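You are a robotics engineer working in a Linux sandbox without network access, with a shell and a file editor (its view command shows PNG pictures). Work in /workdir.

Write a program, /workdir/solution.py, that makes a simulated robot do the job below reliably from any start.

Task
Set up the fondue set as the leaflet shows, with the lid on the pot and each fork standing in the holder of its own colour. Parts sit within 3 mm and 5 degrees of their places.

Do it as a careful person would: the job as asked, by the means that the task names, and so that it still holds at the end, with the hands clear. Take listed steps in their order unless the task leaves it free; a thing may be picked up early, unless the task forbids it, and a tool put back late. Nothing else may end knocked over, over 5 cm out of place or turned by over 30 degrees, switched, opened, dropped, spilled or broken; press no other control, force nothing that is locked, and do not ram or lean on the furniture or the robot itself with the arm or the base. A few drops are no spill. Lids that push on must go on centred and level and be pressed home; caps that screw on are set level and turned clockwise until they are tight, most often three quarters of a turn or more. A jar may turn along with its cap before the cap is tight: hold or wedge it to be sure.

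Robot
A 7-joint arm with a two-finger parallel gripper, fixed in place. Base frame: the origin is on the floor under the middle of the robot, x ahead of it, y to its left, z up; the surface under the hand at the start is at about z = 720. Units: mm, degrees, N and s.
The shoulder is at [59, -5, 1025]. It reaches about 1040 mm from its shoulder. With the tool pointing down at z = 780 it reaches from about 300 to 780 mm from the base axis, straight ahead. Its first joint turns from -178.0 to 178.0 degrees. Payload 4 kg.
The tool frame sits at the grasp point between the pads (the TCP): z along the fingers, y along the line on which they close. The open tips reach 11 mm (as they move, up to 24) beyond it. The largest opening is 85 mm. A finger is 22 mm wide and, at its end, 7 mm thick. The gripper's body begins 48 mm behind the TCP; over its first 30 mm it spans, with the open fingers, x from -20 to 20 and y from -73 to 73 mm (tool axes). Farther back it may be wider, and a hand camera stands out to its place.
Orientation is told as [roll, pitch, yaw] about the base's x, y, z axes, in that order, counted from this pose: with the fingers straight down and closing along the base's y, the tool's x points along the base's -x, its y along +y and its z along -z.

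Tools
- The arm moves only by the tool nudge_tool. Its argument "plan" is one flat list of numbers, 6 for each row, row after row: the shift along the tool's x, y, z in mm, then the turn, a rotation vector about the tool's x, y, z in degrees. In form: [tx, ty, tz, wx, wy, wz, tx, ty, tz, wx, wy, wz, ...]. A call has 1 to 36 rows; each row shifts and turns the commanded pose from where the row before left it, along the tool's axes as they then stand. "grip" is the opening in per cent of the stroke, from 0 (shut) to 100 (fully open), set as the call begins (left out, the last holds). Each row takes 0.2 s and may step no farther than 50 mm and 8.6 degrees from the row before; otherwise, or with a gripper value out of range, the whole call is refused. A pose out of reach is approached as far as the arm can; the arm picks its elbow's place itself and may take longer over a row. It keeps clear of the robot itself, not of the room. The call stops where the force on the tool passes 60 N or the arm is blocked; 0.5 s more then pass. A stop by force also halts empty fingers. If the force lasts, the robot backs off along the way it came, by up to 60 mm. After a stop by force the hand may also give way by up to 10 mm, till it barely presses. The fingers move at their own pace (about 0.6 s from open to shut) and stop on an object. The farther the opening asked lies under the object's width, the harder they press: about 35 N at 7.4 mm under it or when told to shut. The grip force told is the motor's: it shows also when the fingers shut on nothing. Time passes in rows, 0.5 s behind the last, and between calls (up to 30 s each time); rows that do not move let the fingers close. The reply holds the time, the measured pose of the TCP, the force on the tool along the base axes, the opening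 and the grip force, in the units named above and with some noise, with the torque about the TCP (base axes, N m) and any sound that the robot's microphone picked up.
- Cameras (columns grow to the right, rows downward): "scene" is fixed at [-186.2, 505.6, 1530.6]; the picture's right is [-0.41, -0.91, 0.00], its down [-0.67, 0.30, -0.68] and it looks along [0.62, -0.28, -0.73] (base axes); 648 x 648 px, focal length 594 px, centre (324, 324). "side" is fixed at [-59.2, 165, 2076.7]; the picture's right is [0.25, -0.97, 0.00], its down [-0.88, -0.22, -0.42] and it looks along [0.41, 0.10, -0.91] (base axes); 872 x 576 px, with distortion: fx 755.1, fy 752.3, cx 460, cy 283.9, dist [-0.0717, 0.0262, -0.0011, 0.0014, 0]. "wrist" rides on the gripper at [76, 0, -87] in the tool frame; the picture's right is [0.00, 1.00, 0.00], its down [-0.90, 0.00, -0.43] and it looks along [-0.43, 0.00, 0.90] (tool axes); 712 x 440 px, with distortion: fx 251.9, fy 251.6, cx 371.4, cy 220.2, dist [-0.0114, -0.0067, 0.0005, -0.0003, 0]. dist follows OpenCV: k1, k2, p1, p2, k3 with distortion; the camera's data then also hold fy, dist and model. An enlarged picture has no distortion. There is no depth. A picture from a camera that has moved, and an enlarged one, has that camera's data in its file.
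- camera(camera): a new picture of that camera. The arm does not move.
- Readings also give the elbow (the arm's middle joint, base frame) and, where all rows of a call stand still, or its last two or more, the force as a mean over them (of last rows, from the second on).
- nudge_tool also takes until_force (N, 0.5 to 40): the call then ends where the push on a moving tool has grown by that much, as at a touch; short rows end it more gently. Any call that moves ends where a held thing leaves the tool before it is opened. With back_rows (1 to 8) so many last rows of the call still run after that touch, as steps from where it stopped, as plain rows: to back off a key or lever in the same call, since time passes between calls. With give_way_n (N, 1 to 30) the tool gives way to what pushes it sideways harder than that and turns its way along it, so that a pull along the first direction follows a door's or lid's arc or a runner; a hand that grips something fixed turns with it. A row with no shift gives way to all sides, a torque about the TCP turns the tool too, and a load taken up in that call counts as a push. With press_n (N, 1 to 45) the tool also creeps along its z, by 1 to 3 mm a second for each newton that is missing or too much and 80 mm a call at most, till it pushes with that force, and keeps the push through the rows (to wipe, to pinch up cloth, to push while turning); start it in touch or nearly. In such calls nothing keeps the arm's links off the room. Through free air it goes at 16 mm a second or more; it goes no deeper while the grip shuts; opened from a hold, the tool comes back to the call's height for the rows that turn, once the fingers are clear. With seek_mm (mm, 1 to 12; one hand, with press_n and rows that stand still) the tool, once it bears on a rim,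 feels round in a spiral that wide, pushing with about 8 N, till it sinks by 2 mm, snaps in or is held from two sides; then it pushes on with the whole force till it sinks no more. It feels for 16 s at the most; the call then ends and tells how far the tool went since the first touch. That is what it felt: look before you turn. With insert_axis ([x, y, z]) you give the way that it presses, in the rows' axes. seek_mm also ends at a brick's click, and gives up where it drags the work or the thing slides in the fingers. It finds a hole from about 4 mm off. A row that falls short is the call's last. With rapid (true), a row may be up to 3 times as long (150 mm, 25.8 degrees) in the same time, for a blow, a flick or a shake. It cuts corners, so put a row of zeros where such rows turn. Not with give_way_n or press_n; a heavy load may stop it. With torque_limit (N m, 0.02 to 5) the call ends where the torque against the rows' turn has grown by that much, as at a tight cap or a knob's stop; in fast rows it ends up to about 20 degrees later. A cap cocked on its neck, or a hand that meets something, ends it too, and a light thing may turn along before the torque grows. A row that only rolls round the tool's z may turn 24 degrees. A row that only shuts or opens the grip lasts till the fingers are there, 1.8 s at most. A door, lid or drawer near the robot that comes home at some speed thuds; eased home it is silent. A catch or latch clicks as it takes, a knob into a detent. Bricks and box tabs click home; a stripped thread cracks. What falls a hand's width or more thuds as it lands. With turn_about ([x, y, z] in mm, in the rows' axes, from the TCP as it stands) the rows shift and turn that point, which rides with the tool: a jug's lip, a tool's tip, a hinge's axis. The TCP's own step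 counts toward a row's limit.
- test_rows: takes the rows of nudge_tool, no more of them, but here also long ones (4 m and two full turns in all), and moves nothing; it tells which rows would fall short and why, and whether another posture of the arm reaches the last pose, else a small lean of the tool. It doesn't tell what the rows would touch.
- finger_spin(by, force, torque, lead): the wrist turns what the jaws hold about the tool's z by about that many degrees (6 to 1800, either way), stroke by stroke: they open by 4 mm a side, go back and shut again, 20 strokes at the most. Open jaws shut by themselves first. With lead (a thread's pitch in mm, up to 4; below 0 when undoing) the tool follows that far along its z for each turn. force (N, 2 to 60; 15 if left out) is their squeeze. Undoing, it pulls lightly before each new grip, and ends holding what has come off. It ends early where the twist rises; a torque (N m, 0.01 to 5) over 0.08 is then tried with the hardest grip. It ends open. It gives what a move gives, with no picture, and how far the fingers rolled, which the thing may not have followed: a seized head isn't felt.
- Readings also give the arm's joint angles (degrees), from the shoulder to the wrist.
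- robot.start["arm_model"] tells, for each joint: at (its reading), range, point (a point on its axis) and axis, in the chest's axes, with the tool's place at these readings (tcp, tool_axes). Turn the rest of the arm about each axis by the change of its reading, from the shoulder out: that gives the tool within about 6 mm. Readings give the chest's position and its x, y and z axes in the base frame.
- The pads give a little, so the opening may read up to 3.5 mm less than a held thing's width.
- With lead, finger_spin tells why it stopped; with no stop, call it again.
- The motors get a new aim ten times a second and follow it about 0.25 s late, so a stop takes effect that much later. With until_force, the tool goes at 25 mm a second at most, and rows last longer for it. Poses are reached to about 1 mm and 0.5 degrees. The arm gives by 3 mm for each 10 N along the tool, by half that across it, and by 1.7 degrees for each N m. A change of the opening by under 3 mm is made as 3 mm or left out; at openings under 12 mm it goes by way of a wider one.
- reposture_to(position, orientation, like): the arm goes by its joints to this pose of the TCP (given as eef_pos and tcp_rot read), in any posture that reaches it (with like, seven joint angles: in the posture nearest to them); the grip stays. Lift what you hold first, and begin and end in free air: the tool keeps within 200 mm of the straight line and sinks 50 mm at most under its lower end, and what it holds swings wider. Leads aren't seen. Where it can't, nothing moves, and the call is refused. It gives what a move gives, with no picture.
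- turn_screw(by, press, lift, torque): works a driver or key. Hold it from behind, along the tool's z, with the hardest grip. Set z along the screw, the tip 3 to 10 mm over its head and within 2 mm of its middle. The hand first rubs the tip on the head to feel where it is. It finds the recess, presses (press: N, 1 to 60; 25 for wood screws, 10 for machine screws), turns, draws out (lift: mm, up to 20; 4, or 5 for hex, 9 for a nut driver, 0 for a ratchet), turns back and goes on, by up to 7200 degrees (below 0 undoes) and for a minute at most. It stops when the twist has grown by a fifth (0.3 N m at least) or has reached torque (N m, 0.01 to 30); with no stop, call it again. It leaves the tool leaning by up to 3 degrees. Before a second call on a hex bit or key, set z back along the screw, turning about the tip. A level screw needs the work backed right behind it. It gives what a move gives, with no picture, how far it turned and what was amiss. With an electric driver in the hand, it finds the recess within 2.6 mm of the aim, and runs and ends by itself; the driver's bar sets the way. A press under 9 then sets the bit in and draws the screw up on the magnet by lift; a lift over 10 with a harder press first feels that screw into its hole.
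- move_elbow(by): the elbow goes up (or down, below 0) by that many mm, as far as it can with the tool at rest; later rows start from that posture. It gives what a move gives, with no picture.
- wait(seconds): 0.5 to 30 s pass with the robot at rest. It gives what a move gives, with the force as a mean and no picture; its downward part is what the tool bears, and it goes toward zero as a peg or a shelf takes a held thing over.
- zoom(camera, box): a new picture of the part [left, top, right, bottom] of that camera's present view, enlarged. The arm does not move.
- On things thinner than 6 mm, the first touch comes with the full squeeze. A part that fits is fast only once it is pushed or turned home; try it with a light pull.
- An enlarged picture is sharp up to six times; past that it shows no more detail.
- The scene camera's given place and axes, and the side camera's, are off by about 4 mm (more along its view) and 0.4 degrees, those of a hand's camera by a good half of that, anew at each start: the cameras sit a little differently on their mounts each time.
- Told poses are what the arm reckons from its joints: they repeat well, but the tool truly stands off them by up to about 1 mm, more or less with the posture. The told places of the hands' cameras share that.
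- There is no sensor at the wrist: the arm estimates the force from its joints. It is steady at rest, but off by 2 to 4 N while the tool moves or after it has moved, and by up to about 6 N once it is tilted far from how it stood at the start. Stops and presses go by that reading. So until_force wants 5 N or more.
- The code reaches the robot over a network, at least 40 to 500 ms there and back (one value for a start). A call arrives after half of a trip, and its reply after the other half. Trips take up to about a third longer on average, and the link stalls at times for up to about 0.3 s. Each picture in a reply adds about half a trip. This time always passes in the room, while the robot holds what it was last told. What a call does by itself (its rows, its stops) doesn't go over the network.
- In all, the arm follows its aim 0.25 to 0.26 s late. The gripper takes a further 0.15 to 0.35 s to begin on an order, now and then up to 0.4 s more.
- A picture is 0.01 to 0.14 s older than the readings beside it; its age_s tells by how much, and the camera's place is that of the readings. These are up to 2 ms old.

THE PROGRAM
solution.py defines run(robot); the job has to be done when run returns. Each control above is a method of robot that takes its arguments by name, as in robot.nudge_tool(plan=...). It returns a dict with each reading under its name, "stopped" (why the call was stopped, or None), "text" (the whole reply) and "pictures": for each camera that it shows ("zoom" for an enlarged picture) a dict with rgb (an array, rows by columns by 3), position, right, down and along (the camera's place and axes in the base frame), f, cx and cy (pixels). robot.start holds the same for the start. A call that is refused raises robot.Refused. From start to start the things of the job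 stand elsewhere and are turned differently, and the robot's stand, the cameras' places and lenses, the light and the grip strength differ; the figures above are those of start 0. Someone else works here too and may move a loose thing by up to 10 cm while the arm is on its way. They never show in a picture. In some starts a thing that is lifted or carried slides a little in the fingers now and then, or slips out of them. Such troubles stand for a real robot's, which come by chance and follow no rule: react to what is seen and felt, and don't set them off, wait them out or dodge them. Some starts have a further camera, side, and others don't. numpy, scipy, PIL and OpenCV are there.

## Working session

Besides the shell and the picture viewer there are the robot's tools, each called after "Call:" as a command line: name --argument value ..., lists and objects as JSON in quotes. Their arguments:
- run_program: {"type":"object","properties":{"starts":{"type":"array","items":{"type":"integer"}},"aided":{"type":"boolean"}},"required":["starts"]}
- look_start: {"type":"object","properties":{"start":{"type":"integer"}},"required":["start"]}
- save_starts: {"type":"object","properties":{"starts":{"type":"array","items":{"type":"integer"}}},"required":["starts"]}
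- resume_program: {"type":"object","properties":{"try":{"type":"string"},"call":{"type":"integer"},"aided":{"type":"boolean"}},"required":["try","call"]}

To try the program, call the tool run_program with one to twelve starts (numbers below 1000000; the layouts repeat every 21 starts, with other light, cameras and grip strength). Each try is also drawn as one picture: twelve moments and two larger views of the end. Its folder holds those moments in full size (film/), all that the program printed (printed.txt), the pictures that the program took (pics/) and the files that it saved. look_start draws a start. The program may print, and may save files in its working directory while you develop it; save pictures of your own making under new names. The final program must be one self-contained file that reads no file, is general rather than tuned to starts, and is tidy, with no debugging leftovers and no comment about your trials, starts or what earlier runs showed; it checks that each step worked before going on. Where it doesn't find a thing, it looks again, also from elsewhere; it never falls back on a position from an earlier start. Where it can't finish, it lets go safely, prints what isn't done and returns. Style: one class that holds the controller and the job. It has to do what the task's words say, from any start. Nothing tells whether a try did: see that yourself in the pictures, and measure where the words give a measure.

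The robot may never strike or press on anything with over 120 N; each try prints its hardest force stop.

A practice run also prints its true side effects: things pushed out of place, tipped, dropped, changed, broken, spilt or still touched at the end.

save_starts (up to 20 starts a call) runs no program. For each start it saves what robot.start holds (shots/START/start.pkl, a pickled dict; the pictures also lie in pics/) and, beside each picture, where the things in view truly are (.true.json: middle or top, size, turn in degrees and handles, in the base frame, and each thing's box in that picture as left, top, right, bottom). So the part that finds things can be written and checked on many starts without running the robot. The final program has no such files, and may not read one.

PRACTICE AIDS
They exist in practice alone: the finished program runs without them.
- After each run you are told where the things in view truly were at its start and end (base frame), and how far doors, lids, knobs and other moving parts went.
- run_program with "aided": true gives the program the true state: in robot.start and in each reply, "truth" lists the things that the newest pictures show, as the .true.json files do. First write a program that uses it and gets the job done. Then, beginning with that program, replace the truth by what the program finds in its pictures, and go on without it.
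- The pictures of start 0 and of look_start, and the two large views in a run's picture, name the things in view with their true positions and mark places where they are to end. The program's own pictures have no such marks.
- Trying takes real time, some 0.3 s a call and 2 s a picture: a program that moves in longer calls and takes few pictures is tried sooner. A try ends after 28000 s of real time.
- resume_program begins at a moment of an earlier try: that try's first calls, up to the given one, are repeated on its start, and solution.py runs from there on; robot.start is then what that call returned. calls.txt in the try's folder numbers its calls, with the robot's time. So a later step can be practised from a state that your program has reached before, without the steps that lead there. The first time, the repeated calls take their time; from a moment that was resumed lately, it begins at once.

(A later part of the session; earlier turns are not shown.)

Call:
run_program --starts '[21,22,23,24,25,26,27,28,29,31,32,33]' --aided true

```text
start 21: the program ran to its end; ended at 679 s after 344 calls; force stops 0; side effects: none; picture: runs/017_start21/film.png
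truly, at the start (base frame, mm): fondue stand base middle [479.0, 316.0, 749.0], turned -45.0 degrees; burner cup middle [179.0, 298.0, 734.0], turned -131.0 degrees; fuel tin middle [272.0, 278.0, 738.0], turned -45.0 degrees; flame collar middle [386.0, 113.0, 728.0], turned 76.0 degrees; bowed leg middle [443.0, 624.0, 781.0], turned 40.0 degrees; bowed leg middle [476.0, 584.0, 781.0], turned 40.0 degrees; bowed leg middle [510.0, 545.0, 781.0], turned 40.0 degrees; pot ring middle [342.0, 484.0, 725.0], turned -23.0 degrees; fondue pot middle [706.0, 185.0, 751.0], turned 53.0 degrees; pot lid middle [563.0, 28.0, 740.0], turned -28.0 degrees; red fondue fork middle [242.0, 407.0, 808.0], turned -45.0 degrees; yellow fondue fork middle [181.0, 407.0, 808.0], turned -45.0 degrees; green fondue fork middle [272.0, 377.0, 808.0], turned -45.0 degrees; blue fondue fork middle [211.0, 376.0, 808.0], turned -45.0 degrees; white fondue fork middle [241.0, 346.0, 808.0], turned -45.0 degrees; orange fondue fork middle [212.0, 438.0, 808.0], turned -45.0 degrees
truly, at the end (base frame, mm): fondue stand base middle [479.0, 316.0, 749.0], turned -45.0 degrees; burner cup middle [479.0, 316.0, 743.0], turned 154.0 degrees; fuel tin middle [480.0, 316.0, 751.0], turned -5.0 degrees; flame collar middle [480.0, 315.0, 765.0], turned 15.0 degrees; bowed leg middle [428.0, 266.0, 778.0], turned -135.0 degrees; bowed leg middle [460.0, 385.0, 778.0], turned 105.0 degrees; bowed leg middle [548.0, 297.0, 778.0], turned -15.0 degrees; pot ring middle [473.0, 310.0, 819.0], turned -45.0 degrees; fondue pot middle [480.0, 316.0, 849.0], turned 45.0 degrees; pot lid middle [481.0, 316.0, 894.0], turned 2.0 degrees; red fondue fork middle [406.0, 387.0, 812.0], turned -14.0 degrees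; yellow fondue fork middle [383.0, 351.0, 811.0], turned 17.0 degrees; green fondue fork middle [373.0, 306.0, 812.0], turned -180.0 degrees; blue fondue fork middle [467.0, 214.0, 811.0], turned -89.0 degrees; white fondue fork middle [514.0, 220.0, 811.0], turned -135.0 degrees; orange fondue fork middle [551.0, 245.0, 811.0], turned -165.0 degrees

start 22: the program ran to its end; ended at 893 s after 371 calls; force stops 0; side effects: none; picture: runs/017_start22/film.png
truly, at the start (base frame, mm): fondue stand base middle [514.0, 351.0, 749.0], turned -45.0 degrees; burner cup middle [295.0, 300.0, 734.0], turned 89.0 degrees; fuel tin middle [331.0, 211.0, 738.0], turned -9.0 degrees; flame collar middle [473.0, 141.0, 728.0], turned -23.0 degrees; bowed leg middle [498.0, 661.0, 781.0], turned 43.0 degrees; bowed leg middle [533.0, 622.0, 781.0], turned 43.0 degrees; bowed leg middle [569.0, 584.0, 781.0], turned 43.0 degrees; pot ring middle [378.0, 519.0, 725.0], turned -23.0 degrees; fondue pot middle [696.0, 199.0, 751.0], turned -48.0 degrees; pot lid middle [601.0, 59.0, 740.0], turned -53.0 degrees; red fondue fork middle [246.0, 436.0, 808.0], turned -49.0 degrees; yellow fondue fork middle [185.0, 439.0, 808.0], turned -49.0 degrees; green fondue fork middle [275.0, 404.0, 808.0], turned -49.0 degrees; blue fondue fork middle [213.0, 407.0, 808.0], turned -49.0 degrees; white fondue fork middle [242.0, 375.0, 808.0], turned -49.0 degrees; orange fondue fork middle [218.0, 468.0, 808.0], turned -49.0 degrees
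truly, at the end (base frame, mm): fondue stand base middle [514.0, 351.0, 749.0], turned -45.0 degrees; burner cup middle [515.0, 352.0, 743.0], turned 144.0 degrees; fuel tin middle [515.0, 352.0, 751.0], turned -24.0 degrees; flame collar middle [514.0, 353.0, 765.0], turned -15.0 degrees; bowed leg middle [463.0, 301.0, 778.0], turned -135.0 degrees; bowed leg middle [496.0, 420.0, 778.0], turned 105.0 degrees; bowed leg middle [583.0, 333.0, 778.0], turned -15.0 degrees; pot ring middle [522.0, 349.0, 819.0], turned 75.0 degrees; fondue pot middle [514.0, 351.0, 849.0], turned 45.0 degrees; pot lid middle [514.0, 351.0, 894.0], turned -9.0 degrees; red fondue fork middle [446.0, 425.0, 811.0], turned -78.0 degrees; yellow fondue fork middle [416.0, 389.0, 811.0], turned -135.0 degrees; green fondue fork middle [416.0, 343.0, 812.0], turned 180.0 degrees; blue fondue fork middle [504.0, 247.0, 812.0], turned -33.0 degrees; white fondue fork middle [548.0, 256.0, 811.0], turned -120.0 degrees; orange fondue fork middle [589.0, 277.0, 812.0], turned -161.0 degrees

start 23: the program ran to its end; ended at 683 s after 299 calls; force stops 0; side effects: none; picture: runs/017_start23/film.png
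truly, at the start (base frame, mm): fondue stand base middle [534.0, 248.0, 749.0], turned -43.0 degrees; burner cup middle [357.0, 165.0, 734.0], turned -132.0 degrees; fuel tin middle [420.0, 117.0, 738.0], turned -38.0 degrees; flame collar middle [450.0, 40.0, 728.0], turned -139.0 degrees; bowed leg middle [491.0, 570.0, 781.0], turned 43.0 degrees; bowed leg middle [527.0, 532.0, 781.0], turned 43.0 degrees; bowed leg middle [563.0, 494.0, 781.0], turned 43.0 degrees; pot ring middle [397.0, 458.0, 725.0], turned -47.0 degrees; fondue pot middle [798.0, 126.0, 751.0], turned -37.0 degrees; pot lid middle [686.0, -20.0, 740.0], turned -64.0 degrees; red fondue fork middle [288.0, 337.0, 808.0], turned -43.0 degrees; yellow fondue fork middle [227.0, 334.0, 808.0], turned -43.0 degrees; green fondue fork middle [319.0, 308.0, 808.0], turned -43.0 degrees; blue fondue fork middle [258.0, 305.0, 808.0], turned -43.0 degrees; white fondue fork middle [289.0, 276.0, 808.0], turned -43.0 degrees; orange fondue fork middle [256.0, 366.0, 808.0], turned -43.0 degrees
truly, at the end (base frame, mm): fondue stand base middle [534.0, 248.0, 749.0], turned -43.0 degrees; burner cup middle [534.0, 248.0, 743.0], turned 155.0 degrees; fuel tin middle [534.0, 249.0, 751.0], turned -82.0 degrees; flame collar middle [535.0, 249.0, 765.0], turned -133.0 degrees; bowed leg middle [485.0, 196.0, 778.0], turned -133.0 degrees; bowed leg middle [513.0, 316.0, 778.0], turned 107.0 degrees; bowed leg middle [603.0, 232.0, 778.0], turned -13.0 degrees; pot ring middle [528.0, 242.0, 819.0], turned -43.0 degrees; fondue pot middle [533.0, 249.0, 849.0], turned 47.0 degrees; pot lid middle [534.0, 248.0, 894.0], turned -32.0 degrees; red fondue fork middle [463.0, 320.0, 811.0], turned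 -58.0 degrees; yellow fondue fork middle [434.0, 282.0, 811.0], turned 47.0 degrees; green fondue fork middle [436.0, 234.0, 812.0], turned -178.0 degrees; blue fondue fork middle [526.0, 143.0, 811.0], turned 137.0 degrees; white fondue fork middle [571.0, 154.0, 811.0], turned -129.0 degrees; orange fondue fork middle [611.0, 176.0, 811.0], turned -133.0 degrees

start 24: the program ran to its end; ended at 549 s after 295 calls; force stops 0; side effects: none; picture: runs/017_start24/film.png
truly, at the start (base frame, mm): fondue stand base middle [479.0, 316.0, 749.0], turned -45.0 degrees; burner cup middle [277.0, 271.0, 734.0], turned 41.0 degrees; fuel tin middle [347.0, 201.0, 738.0], turned -62.0 degrees; flame collar middle [423.0, 109.0, 728.0], turned -172.0 degrees; bowed leg middle [475.0, 590.0, 781.0], turned 39.0 degrees; bowed leg middle [507.0, 550.0, 781.0], turned 39.0 degrees; bowed leg middle [540.0, 509.0, 781.0], turned 39.0 degrees; pot ring middle [342.0, 484.0, 725.0], turned -23.0 degrees; fondue pot middle [746.0, 219.0, 751.0], turned 172.0 degrees; pot lid middle [609.0, 45.0, 740.0], turned 94.0 degrees; red fondue fork middle [245.0, 398.0, 808.0], turned -54.0 degrees; yellow fondue fork middle [184.0, 407.0, 808.0], turned -54.0 degrees; green fondue fork middle [270.0, 364.0, 808.0], turned -54.0 degrees; blue fondue fork middle [210.0, 372.0, 808.0], turned -54.0 degrees; white fondue fork middle [235.0, 338.0, 808.0], turned -54.0 degrees; orange fondue fork middle [219.0, 433.0, 808.0], turned -54.0 degrees
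truly, at the end (base frame, mm): fondue stand base middle [479.0, 316.0, 749.0], turned -45.0 degrees; burner cup middle [479.0, 316.0, 743.0], turned 161.0 degrees; fuel tin middle [479.0, 315.0, 751.0], turned -17.0 degrees; flame collar middle [479.0, 315.0, 765.0], turned -165.0 degrees; bowed leg middle [428.0, 266.0, 778.0], turned -135.0 degrees; bowed leg middle [460.0, 385.0, 778.0], turned 105.0 degrees; bowed leg middle [548.0, 298.0, 778.0], turned -15.0 degrees; pot ring middle [473.0, 310.0, 819.0], turned -45.0 degrees; fondue pot middle [479.0, 316.0, 849.0], turned -135.0 degrees; pot lid middle [479.0, 316.0, 894.0], turned 139.0 degrees; red fondue fork middle [408.0, 392.0, 811.0], turned -14.0 degrees; yellow fondue fork middle [383.0, 351.0, 812.0], turned -150.0 degrees; green fondue fork middle [377.0, 307.0, 812.0], turned 180.0 degrees; blue fondue fork middle [473.0, 214.0, 811.0], turned -91.0 degrees; white fondue fork middle [518.0, 222.0, 811.0], turned -75.0 degrees; orange fondue fork middle [549.0, 245.0, 812.0], turned -91.0 degrees

start 25: the program ran to its end; ended at 723 s after 384 calls; force stops 0; side effects: none; picture: runs/017_start25/film.png
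truly, at the start (base frame, mm): fondue stand base middle [534.0, 342.0, 749.0], turned -46.0 degrees; burner cup middle [310.0, 299.0, 734.0], turned -54.0 degrees; fuel tin middle [396.0, 210.0, 738.0], turned -13.0 degrees; flame collar middle [474.0, 166.0, 728.0], turned -42.0 degrees; bowed leg middle [501.0, 658.0, 781.0], turned 42.0 degrees; bowed leg middle [536.0, 619.0, 781.0], turned 42.0 degrees; bowed leg middle [571.0, 581.0, 781.0], turned 42.0 degrees; pot ring middle [378.0, 519.0, 725.0], turned -23.0 degrees; fondue pot middle [773.0, 173.0, 751.0], turned -143.0 degrees; pot lid middle [590.0, 56.0, 740.0], turned -14.0 degrees; red fondue fork middle [256.0, 462.0, 808.0], turned -44.0 degrees; yellow fondue fork middle [194.0, 461.0, 808.0], turned -44.0 degrees; green fondue fork middle [286.0, 432.0, 808.0], turned -44.0 degrees; blue fondue fork middle [225.0, 431.0, 808.0], turned -44.0 degrees; white fondue fork middle [256.0, 401.0, 808.0], turned -44.0 degrees; orange fondue fork middle [225.0, 492.0, 808.0], turned -44.0 degrees
truly, at the end (base frame, mm): fondue stand base middle [534.0, 342.0, 749.0], turned -46.0 degrees; burner cup middle [535.0, 342.0, 743.0], turned -55.0 degrees; fuel tin middle [535.0, 343.0, 751.0], turned -90.0 degrees; flame collar middle [535.0, 342.0, 765.0], turned -46.0 degrees; bowed leg middle [483.0, 293.0, 778.0], turned -136.0 degrees; bowed leg middle [518.0, 411.0, 778.0], turned 104.0 degrees; bowed leg middle [603.0, 322.0, 778.0], turned -16.0 degrees; pot ring middle [529.0, 336.0, 819.0], turned -46.0 degrees; fondue pot middle [534.0, 342.0, 849.0], turned -136.0 degrees; pot lid middle [534.0, 342.0, 894.0], turned 14.0 degrees; red fondue fork middle [463.0, 416.0, 811.0], turned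 -61.0 degrees; yellow fondue fork middle [437.0, 382.0, 811.0], turned 44.0 degrees; green fondue fork middle [432.0, 332.0, 811.0], turned 177.0 degrees; blue fondue fork middle [524.0, 241.0, 811.0], turned -91.0 degrees; white fondue fork middle [570.0, 244.0, 811.0], turned -121.0 degrees; orange fondue fork middle [609.0, 268.0, 811.0], turned -92.0 degrees

start 26: the program ran to its end; ended at 720 s after 303 calls; force stops 0; side effects: none; picture: runs/017_start26/film.png
truly, at the start (base frame, mm): fondue stand base middle [546.0, 202.0, 749.0], turned -45.0 degrees; burner cup middle [366.0, 140.0, 734.0], turned -49.0 degrees; fuel tin middle [406.0, 84.0, 738.0], turned 48.0 degrees; flame collar middle [470.0, 4.0, 728.0], turned -74.0 degrees; bowed leg middle [439.0, 551.0, 781.0], turned 55.0 degrees; bowed leg middle [482.0, 522.0, 781.0], turned 55.0 degrees; bowed leg middle [525.0, 493.0, 781.0], turned 55.0 degrees; pot ring middle [375.0, 387.0, 725.0], turned -20.0 degrees; fondue pot middle [761.0, 91.0, 751.0], turned -51.0 degrees; pot lid middle [640.0, -96.0, 740.0], turned 155.0 degrees; red fondue fork middle [260.0, 291.0, 808.0], turned -26.0 degrees; yellow fondue fork middle [202.0, 271.0, 808.0], turned -26.0 degrees; green fondue fork middle [298.0, 272.0, 808.0], turned -26.0 degrees; blue fondue fork middle [240.0, 252.0, 808.0], turned -26.0 degrees; white fondue fork middle [279.0, 233.0, 808.0], turned -26.0 degrees; orange fondue fork middle [221.0, 310.0, 808.0], turned -26.0 degrees
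truly, at the end (base frame, mm): fondue stand base middle [546.0, 202.0, 749.0], turned -45.0 degrees; burner cup middle [546.0, 202.0, 743.0], turned -123.0 degrees; fuel tin middle [547.0, 203.0, 751.0], turned -41.0 degrees; flame collar middle [547.0, 204.0, 765.0], turned -44.0 degrees; bowed leg middle [496.0, 151.0, 778.0], turned -135.0 degrees; bowed leg middle [527.0, 271.0, 778.0], turned 105.0 degrees; bowed leg middle [615.0, 184.0, 778.0], turned -15.0 degrees; pot ring middle [540.0, 196.0, 819.0], turned -45.0 degrees; fondue pot middle [546.0, 203.0, 849.0], turned 45.0 degrees; pot lid middle [546.0, 203.0, 894.0], turned -159.0 degrees; red fondue fork middle [475.0, 270.0, 811.0], turned -150.0 degrees; yellow fondue fork middle [447.0, 235.0, 812.0], turned -15.0 degrees; green fondue fork middle [444.0, 196.0, 811.0], turned 1.0 degrees; blue fondue fork middle [537.0, 101.0, 811.0], turned 45.0 degrees; white fondue fork middle [580.0, 107.0, 811.0], turned -119.0 degrees; orange fondue fork middle [620.0, 128.0, 812.0], turned -45.0 degrees

start 27: the program ran to its end; ended at 646 s after 324 calls; force stops 0; side effects: none; picture: runs/017_start27/film.png
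truly, at the start (base frame, mm): fondue stand base middle [471.0, 225.0, 749.0], turned -42.0 degrees; burner cup middle [265.0, 183.0, 734.0], turned -67.0 degrees; fuel tin middle [346.0, 108.0, 738.0], turned -20.0 degrees; flame collar middle [419.0, 33.0, 728.0], turned -46.0 degrees; bowed leg middle [413.0, 568.0, 781.0], turned 42.0 degrees; bowed leg middle [447.0, 529.0, 781.0], turned 42.0 degrees; bowed leg middle [482.0, 490.0, 781.0], turned 42.0 degrees; pot ring middle [342.0, 413.0, 725.0], turned -23.0 degrees; fondue pot middle [703.0, 118.0, 751.0], turned 121.0 degrees; pot lid middle [573.0, -21.0, 740.0], turned -56.0 degrees; red fondue fork middle [254.0, 338.0, 808.0], turned -45.0 degrees; yellow fondue fork middle [192.0, 338.0, 808.0], turned -45.0 degrees; green fondue fork middle [284.0, 308.0, 808.0], turned -45.0 degrees; blue fondue fork middle [222.0, 307.0, 808.0], turned -45.0 degrees; white fondue fork middle [253.0, 277.0, 808.0], turned -45.0 degrees; orange fondue fork middle [223.0, 369.0, 808.0], turned -45.0 degrees
truly, at the end (base frame, mm): fondue stand base middle [471.0, 225.0, 749.0], turned -42.0 degrees; burner cup middle [472.0, 225.0, 743.0], turned 70.0 degrees; fuel tin middle [472.0, 225.0, 751.0], turned 132.0 degrees; flame collar middle [473.0, 225.0, 765.0], turned -13.0 degrees; bowed leg middle [423.0, 172.0, 778.0], turned -132.0 degrees; bowed leg middle [450.0, 293.0, 778.0], turned 108.0 degrees; bowed leg middle [541.0, 209.0, 778.0], turned -12.0 degrees; pot ring middle [480.0, 223.0, 819.0], turned 78.0 degrees; fondue pot middle [472.0, 225.0, 849.0], turned -132.0 degrees; pot lid middle [472.0, 225.0, 894.0], turned -26.0 degrees; red fondue fork middle [396.0, 293.0, 812.0], turned -57.0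 degrees; yellow fondue fork middle [374.0, 254.0, 811.0], turned 33.0 degrees; green fondue fork middle [370.0, 210.0, 811.0], turned -177.0 degrees; blue fondue fork middle [468.0, 121.0, 812.0], turned -43.0 degrees; white fondue fork middle [514.0, 132.0, 811.0], turned -73.0 degrees; orange fondue fork middle [548.0, 155.0, 812.0], turned -88.0 degrees

start 28: the program ran to its end; ended at 316 s after 155 calls; force stops 0; side effects: none; picture: runs/017_start28/film.png
truly, at the start (base frame, mm): fondue stand base middle [479.0, 316.0, 749.0], turned -45.0 degrees; burner cup middle [289.0, 244.0, 734.0], turned -52.0 degrees; fuel tin middle [376.0, 135.0, 738.0], turned 142.0 degrees; flame collar middle [436.0, 83.0, 728.0], turned -126.0 degrees; bowed leg middle [454.0, 616.0, 781.0], turned 50.0 degrees; bowed leg middle [494.0, 583.0, 781.0], turned 50.0 degrees; bowed leg middle [534.0, 550.0, 781.0], turned 50.0 degrees; pot ring middle [344.0, 486.0, 725.0], turned -28.0 degrees; fondue pot middle [720.0, 216.0, 751.0], turned -64.0 degrees; pot lid middle [569.0, 119.0, 740.0], turned -46.0 degrees; red fondue fork middle [234.0, 403.0, 808.0], turned -52.0 degrees; yellow fondue fork middle [173.0, 410.0, 808.0], turned -52.0 degrees; green fondue fork middle [260.0, 369.0, 808.0], turned -52.0 degrees; blue fondue fork middle [199.0, 376.0, 808.0], turned -52.0 degrees; white fondue fork middle [225.0, 342.0, 808.0], turned -52.0 degrees; orange fondue fork middle [207.0, 437.0, 808.0], turned -52.0 degrees
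truly, at the end (base frame, mm): fondue stand base middle [479.0, 316.0, 749.0], turned -45.0 degrees; burner cup middle [479.0, 316.0, 743.0], turned -142.0 degrees; fuel tin middle [377.0, 134.0, 738.0], turned 99.0 degrees; flame collar middle [436.0, 83.0, 728.0], turned -126.0 degrees; bowed leg middle [454.0, 616.0, 781.0], turned 50.0 degrees; bowed leg middle [494.0, 583.0, 781.0], turned 50.0 degrees; bowed leg middle [534.0, 550.0, 781.0], turned 50.0 degrees; pot ring middle [344.0, 486.0, 725.0], turned -28.0 degrees; fondue pot middle [720.0, 216.0, 751.0], turned -64.0 degrees; pot lid middle [569.0, 119.0, 740.0], turned -46.0 degrees; red fondue fork middle [234.0, 403.0, 808.0], turned -52.0 degrees; yellow fondue fork middle [173.0, 410.0, 808.0], turned -52.0 degrees; green fondue fork middle [260.0, 369.0, 808.0], turned -52.0 degrees; blue fondue fork middle [199.0, 376.0, 808.0], turned -52.0 degrees; white fondue fork middle [225.0, 342.0, 808.0], turned -52.0 degrees; orange fondue fork middle [207.0, 437.0, 808.0], turned -52.0 degrees
Stopped: the tin could not be put in its place

start 29: the program ran to its end; ended at 315 s after 152 calls; force stops 0; side effects: none; picture: runs/017_start29/film.png
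truly, at the start (base frame, mm): fondue stand base middle [514.0, 281.0, 749.0], turned -45.0 degrees; burner cup middle [309.0, 237.0, 734.0], turned -43.0 degrees; fuel tin middle [383.0, 158.0, 738.0], turned -165.0 degrees; flame collar middle [473.0, 68.0, 728.0], turned -71.0 degrees; bowed leg middle [472.0, 595.0, 781.0], turned 47.0 degrees; bowed leg middle [510.0, 559.0, 781.0], turned 47.0 degrees; bowed leg middle [548.0, 523.0, 781.0], turned 47.0 degrees; pot ring middle [378.0, 448.0, 725.0], turned -23.0 degrees; fondue pot middle [811.0, 166.0, 751.0], turned 124.0 degrees; pot lid middle [706.0, -20.0, 740.0], turned 172.0 degrees; red fondue fork middle [248.0, 355.0, 808.0], turned -28.0 degrees; yellow fondue fork middle [190.0, 336.0, 808.0], turned -28.0 degrees; green fondue fork middle [286.0, 335.0, 808.0], turned -28.0 degrees; blue fondue fork middle [228.0, 316.0, 808.0], turned -28.0 degrees; white fondue fork middle [265.0, 296.0, 808.0], turned -28.0 degrees; orange fondue fork middle [210.0, 375.0, 808.0], turned -28.0 degrees
truly, at the end (base frame, mm): fondue stand base middle [514.0, 281.0, 749.0], turned -45.0 degrees; burner cup middle [348.0, 281.0, 734.0], turned -44.0 degrees; fuel tin middle [383.0, 158.0, 738.0], turned -165.0 degrees; flame collar middle [473.0, 68.0, 728.0], turned -71.0 degrees; bowed leg middle [472.0, 595.0, 781.0], turned 47.0 degrees; bowed leg middle [510.0, 559.0, 781.0], turned 47.0 degrees; bowed leg middle [548.0, 523.0, 781.0], turned 47.0 degrees; pot ring middle [378.0, 448.0, 725.0], turned -23.0 degrees; fondue pot middle [811.0, 166.0, 751.0], turned 124.0 degrees; pot lid middle [706.0, -20.0, 740.0], turned 172.0 degrees; red fondue fork middle [248.0, 355.0, 808.0], turned -28.0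 degrees; yellow fondue fork middle [190.0, 336.0, 808.0], turned -28.0 degrees; green fondue fork middle [286.0, 335.0, 808.0], turned -28.0 degrees; blue fondue fork middle [228.0, 316.0, 808.0], turned -28.0 degrees; white fondue fork middle [265.0, 296.0, 808.0], turned -28.0 degrees; orange fondue fork middle [210.0, 375.0, 808.0], turned -28.0 degrees
Stopped: the cup could not be put in its place

start 31: the program ran to its end; ended at 561 s after 306 calls; force stops 0; side effects: none; picture: runs/017_start31/film.png
truly, at the start (base frame, mm): fondue stand base middle [587.0, 205.0, 749.0], turned -47.0 degrees; burner cup middle [355.0, 152.0, 734.0], turned -160.0 degrees; fuel tin middle [437.0, 81.0, 738.0], turned 177.0 degrees; flame collar middle [694.0, 344.0, 728.0], turned 78.0 degrees; bowed leg middle [539.0, 528.0, 781.0], turned 41.0 degrees; bowed leg middle [573.0, 489.0, 781.0], turned 41.0 degrees; bowed leg middle [608.0, 450.0, 781.0], turned 41.0 degrees; pot ring middle [448.0, 385.0, 725.0], turned -19.0 degrees; fondue pot middle [810.0, 64.0, 751.0], turned 177.0 degrees; pot lid middle [647.0, -54.0, 740.0], turned 38.0 degrees; red fondue fork middle [360.0, 303.0, 808.0], turned -45.0 degrees; yellow fondue fork middle [298.0, 302.0, 808.0], turned -45.0 degrees; green fondue fork middle [390.0, 272.0, 808.0], turned -45.0 degrees; blue fondue fork middle [328.0, 272.0, 808.0], turned -45.0 degrees; white fondue fork middle [359.0, 242.0, 808.0], turned -45.0 degrees; orange fondue fork middle [329.0, 333.0, 808.0], turned -45.0 degrees
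truly, at the end (base frame, mm): fondue stand base middle [587.0, 205.0, 749.0], turned -47.0 degrees; burner cup middle [587.0, 205.0, 743.0], turned 92.0 degrees; fuel tin middle [588.0, 204.0, 751.0], turned 159.0 degrees; flame collar middle [589.0, 204.0, 765.0], turned 73.0 degrees; bowed leg middle [534.0, 156.0, 778.0], turned -137.0 degrees; bowed leg middle [571.0, 274.0, 778.0], turned 103.0 degrees; bowed leg middle [655.0, 183.0, 778.0], turned -17.0 degrees; pot ring middle [580.0, 198.0, 819.0], turned -47.0 degrees; fondue pot middle [587.0, 204.0, 849.0], turned -137.0 degrees; pot lid middle [587.0, 205.0, 894.0], turned 65.0 degrees; red fondue fork middle [519.0, 283.0, 812.0], turned 13.0 degrees; yellow fondue fork middle [492.0, 243.0, 811.0], turned -152.0 degrees; green fondue fork middle [485.0, 199.0, 811.0], turned -2.0 degrees; blue fondue fork middle [571.0, 100.0, 811.0], turned -47.0 degrees; white fondue fork middle [617.0, 108.0, 811.0], turned -122.0 degrees; orange fondue fork middle [652.0, 128.0, 812.0], turned -136.0 degrees

start 32: the program ran to its end; ended at 572 s after 299 calls; force stops 0; side effects: none; picture: runs/017_start32/film.png
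truly, at the start (base frame, mm): fondue stand base middle [585.0, 210.0, 749.0], turned -45.0 degrees; burner cup middle [404.0, 148.0, 734.0], turned 41.0 degrees; fuel tin middle [313.0, 186.0, 738.0], turned 128.0 degrees; flame collar middle [509.0, 40.0, 728.0], turned -45.0 degrees; bowed leg middle [557.0, 502.0, 781.0], turned 53.0 degrees; bowed leg middle [599.0, 470.0, 781.0], turned 53.0 degrees; bowed leg middle [640.0, 439.0, 781.0], turned 53.0 degrees; pot ring middle [448.0, 377.0, 725.0], turned -23.0 degrees; fondue pot middle [861.0, 93.0, 751.0], turned -172.0 degrees; pot lid middle [681.0, -93.0, 740.0], turned -2.0 degrees; red fondue fork middle [351.0, 300.0, 808.0], turned -38.0 degrees; yellow fondue fork middle [290.0, 292.0, 808.0], turned -38.0 degrees; green fondue fork middle [385.0, 273.0, 808.0], turned -38.0 degrees; blue fondue fork middle [324.0, 265.0, 808.0], turned -38.0 degrees; white fondue fork middle [357.0, 239.0, 808.0], turned -38.0 degrees; orange fondue fork middle [317.0, 326.0, 808.0], turned -38.0 degrees
truly, at the end (base frame, mm): fondue stand base middle [585.0, 210.0, 749.0], turned -45.0 degrees; burner cup middle [585.0, 211.0, 743.0], turned 26.0 degrees; fuel tin middle [585.0, 210.0, 751.0], turned -7.0 degrees; flame collar middle [585.0, 211.0, 765.0], turned -45.0 degrees; bowed leg middle [534.0, 160.0, 778.0], turned -135.0 degrees; bowed leg middle [566.0, 279.0, 778.0], turned 105.0 degrees; bowed leg middle [654.0, 192.0, 778.0], turned -15.0 degrees; pot ring middle [579.0, 204.0, 819.0], turned -45.0 degrees; fondue pot middle [585.0, 211.0, 849.0], turned -135.0 degrees; pot lid middle [586.0, 211.0, 894.0], turned 28.0 degrees; red fondue fork middle [515.0, 282.0, 812.0], turned 0.0 degrees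; yellow fondue fork middle [488.0, 248.0, 812.0], turned -150.0 degrees; green fondue fork middle [483.0, 201.0, 811.0], turned 0.0 degrees; blue fondue fork middle [578.0, 111.0, 812.0], turned 45.0 degrees; white fondue fork middle [621.0, 111.0, 812.0], turned -120.0 degrees; orange fondue fork middle [660.0, 136.0, 812.0], turned -46.0 degrees

start 33: the program ran to its end; ended at 831 s after 357 calls; force stops 0; side effects: none; picture: runs/017_start33/film.png
truly, at the start (base frame, mm): fondue stand base middle [566.0, 233.0, 749.0], turned -45.0 degrees; burner cup middle [344.0, 203.0, 734.0], turned 133.0 degrees; fuel tin middle [415.0, 140.0, 738.0], turned -67.0 degrees; flame collar middle [496.0, 51.0, 728.0], turned 57.0 degrees; bowed leg middle [553.0, 534.0, 781.0], turned 41.0 degrees; bowed leg middle [587.0, 495.0, 781.0], turned 41.0 degrees; bowed leg middle [621.0, 456.0, 781.0], turned 41.0 degrees; pot ring middle [408.0, 423.0, 725.0], turned -25.0 degrees; fondue pot middle [791.0, 132.0, 751.0], turned -119.0 degrees; pot lid middle [656.0, -33.0, 740.0], turned 111.0 degrees; red fondue fork middle [314.0, 340.0, 808.0], turned -48.0 degrees; yellow fondue fork middle [253.0, 342.0, 808.0], turned -48.0 degrees; green fondue fork middle [343.0, 308.0, 808.0], turned -48.0 degrees; blue fondue fork middle [281.0, 310.0, 808.0], turned -48.0 degrees; white fondue fork middle [310.0, 278.0, 808.0], turned -48.0 degrees; orange fondue fork middle [285.0, 372.0, 808.0], turned -48.0 degrees
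truly, at the end (base frame, mm): fondue stand base middle [566.0, 233.0, 749.0], turned -45.0 degrees; burner cup middle [567.0, 233.0, 743.0], turned -71.0 degrees; fuel tin middle [567.0, 234.0, 751.0], turned -38.0 degrees; flame collar middle [567.0, 234.0, 765.0], turned 75.0 degrees; bowed leg middle [516.0, 183.0, 778.0], turned -135.0 degrees; bowed leg middle [548.0, 302.0, 778.0], turned 105.0 degrees; bowed leg middle [635.0, 214.0, 778.0], turned -15.0 degrees; pot ring middle [560.0, 227.0, 819.0], turned -46.0 degrees; fondue pot middle [566.0, 233.0, 849.0], turned -135.0 degrees; pot lid middle [567.0, 233.0, 894.0], turned 147.0 degrees; red fondue fork middle [496.0, 309.0, 811.0], turned -15.0 degrees; yellow fondue fork middle [468.0, 270.0, 812.0], turned 29.0 degrees; green fondue fork middle [465.0, 225.0, 811.0], turned 180.0 degrees; blue fondue fork middle [560.0, 134.0, 811.0], turned -46.0 degrees; white fondue fork middle [605.0, 135.0, 811.0], turned -107.0 degrees; orange fondue fork middle [640.0, 164.0, 811.0], turned -9.0 degrees
```

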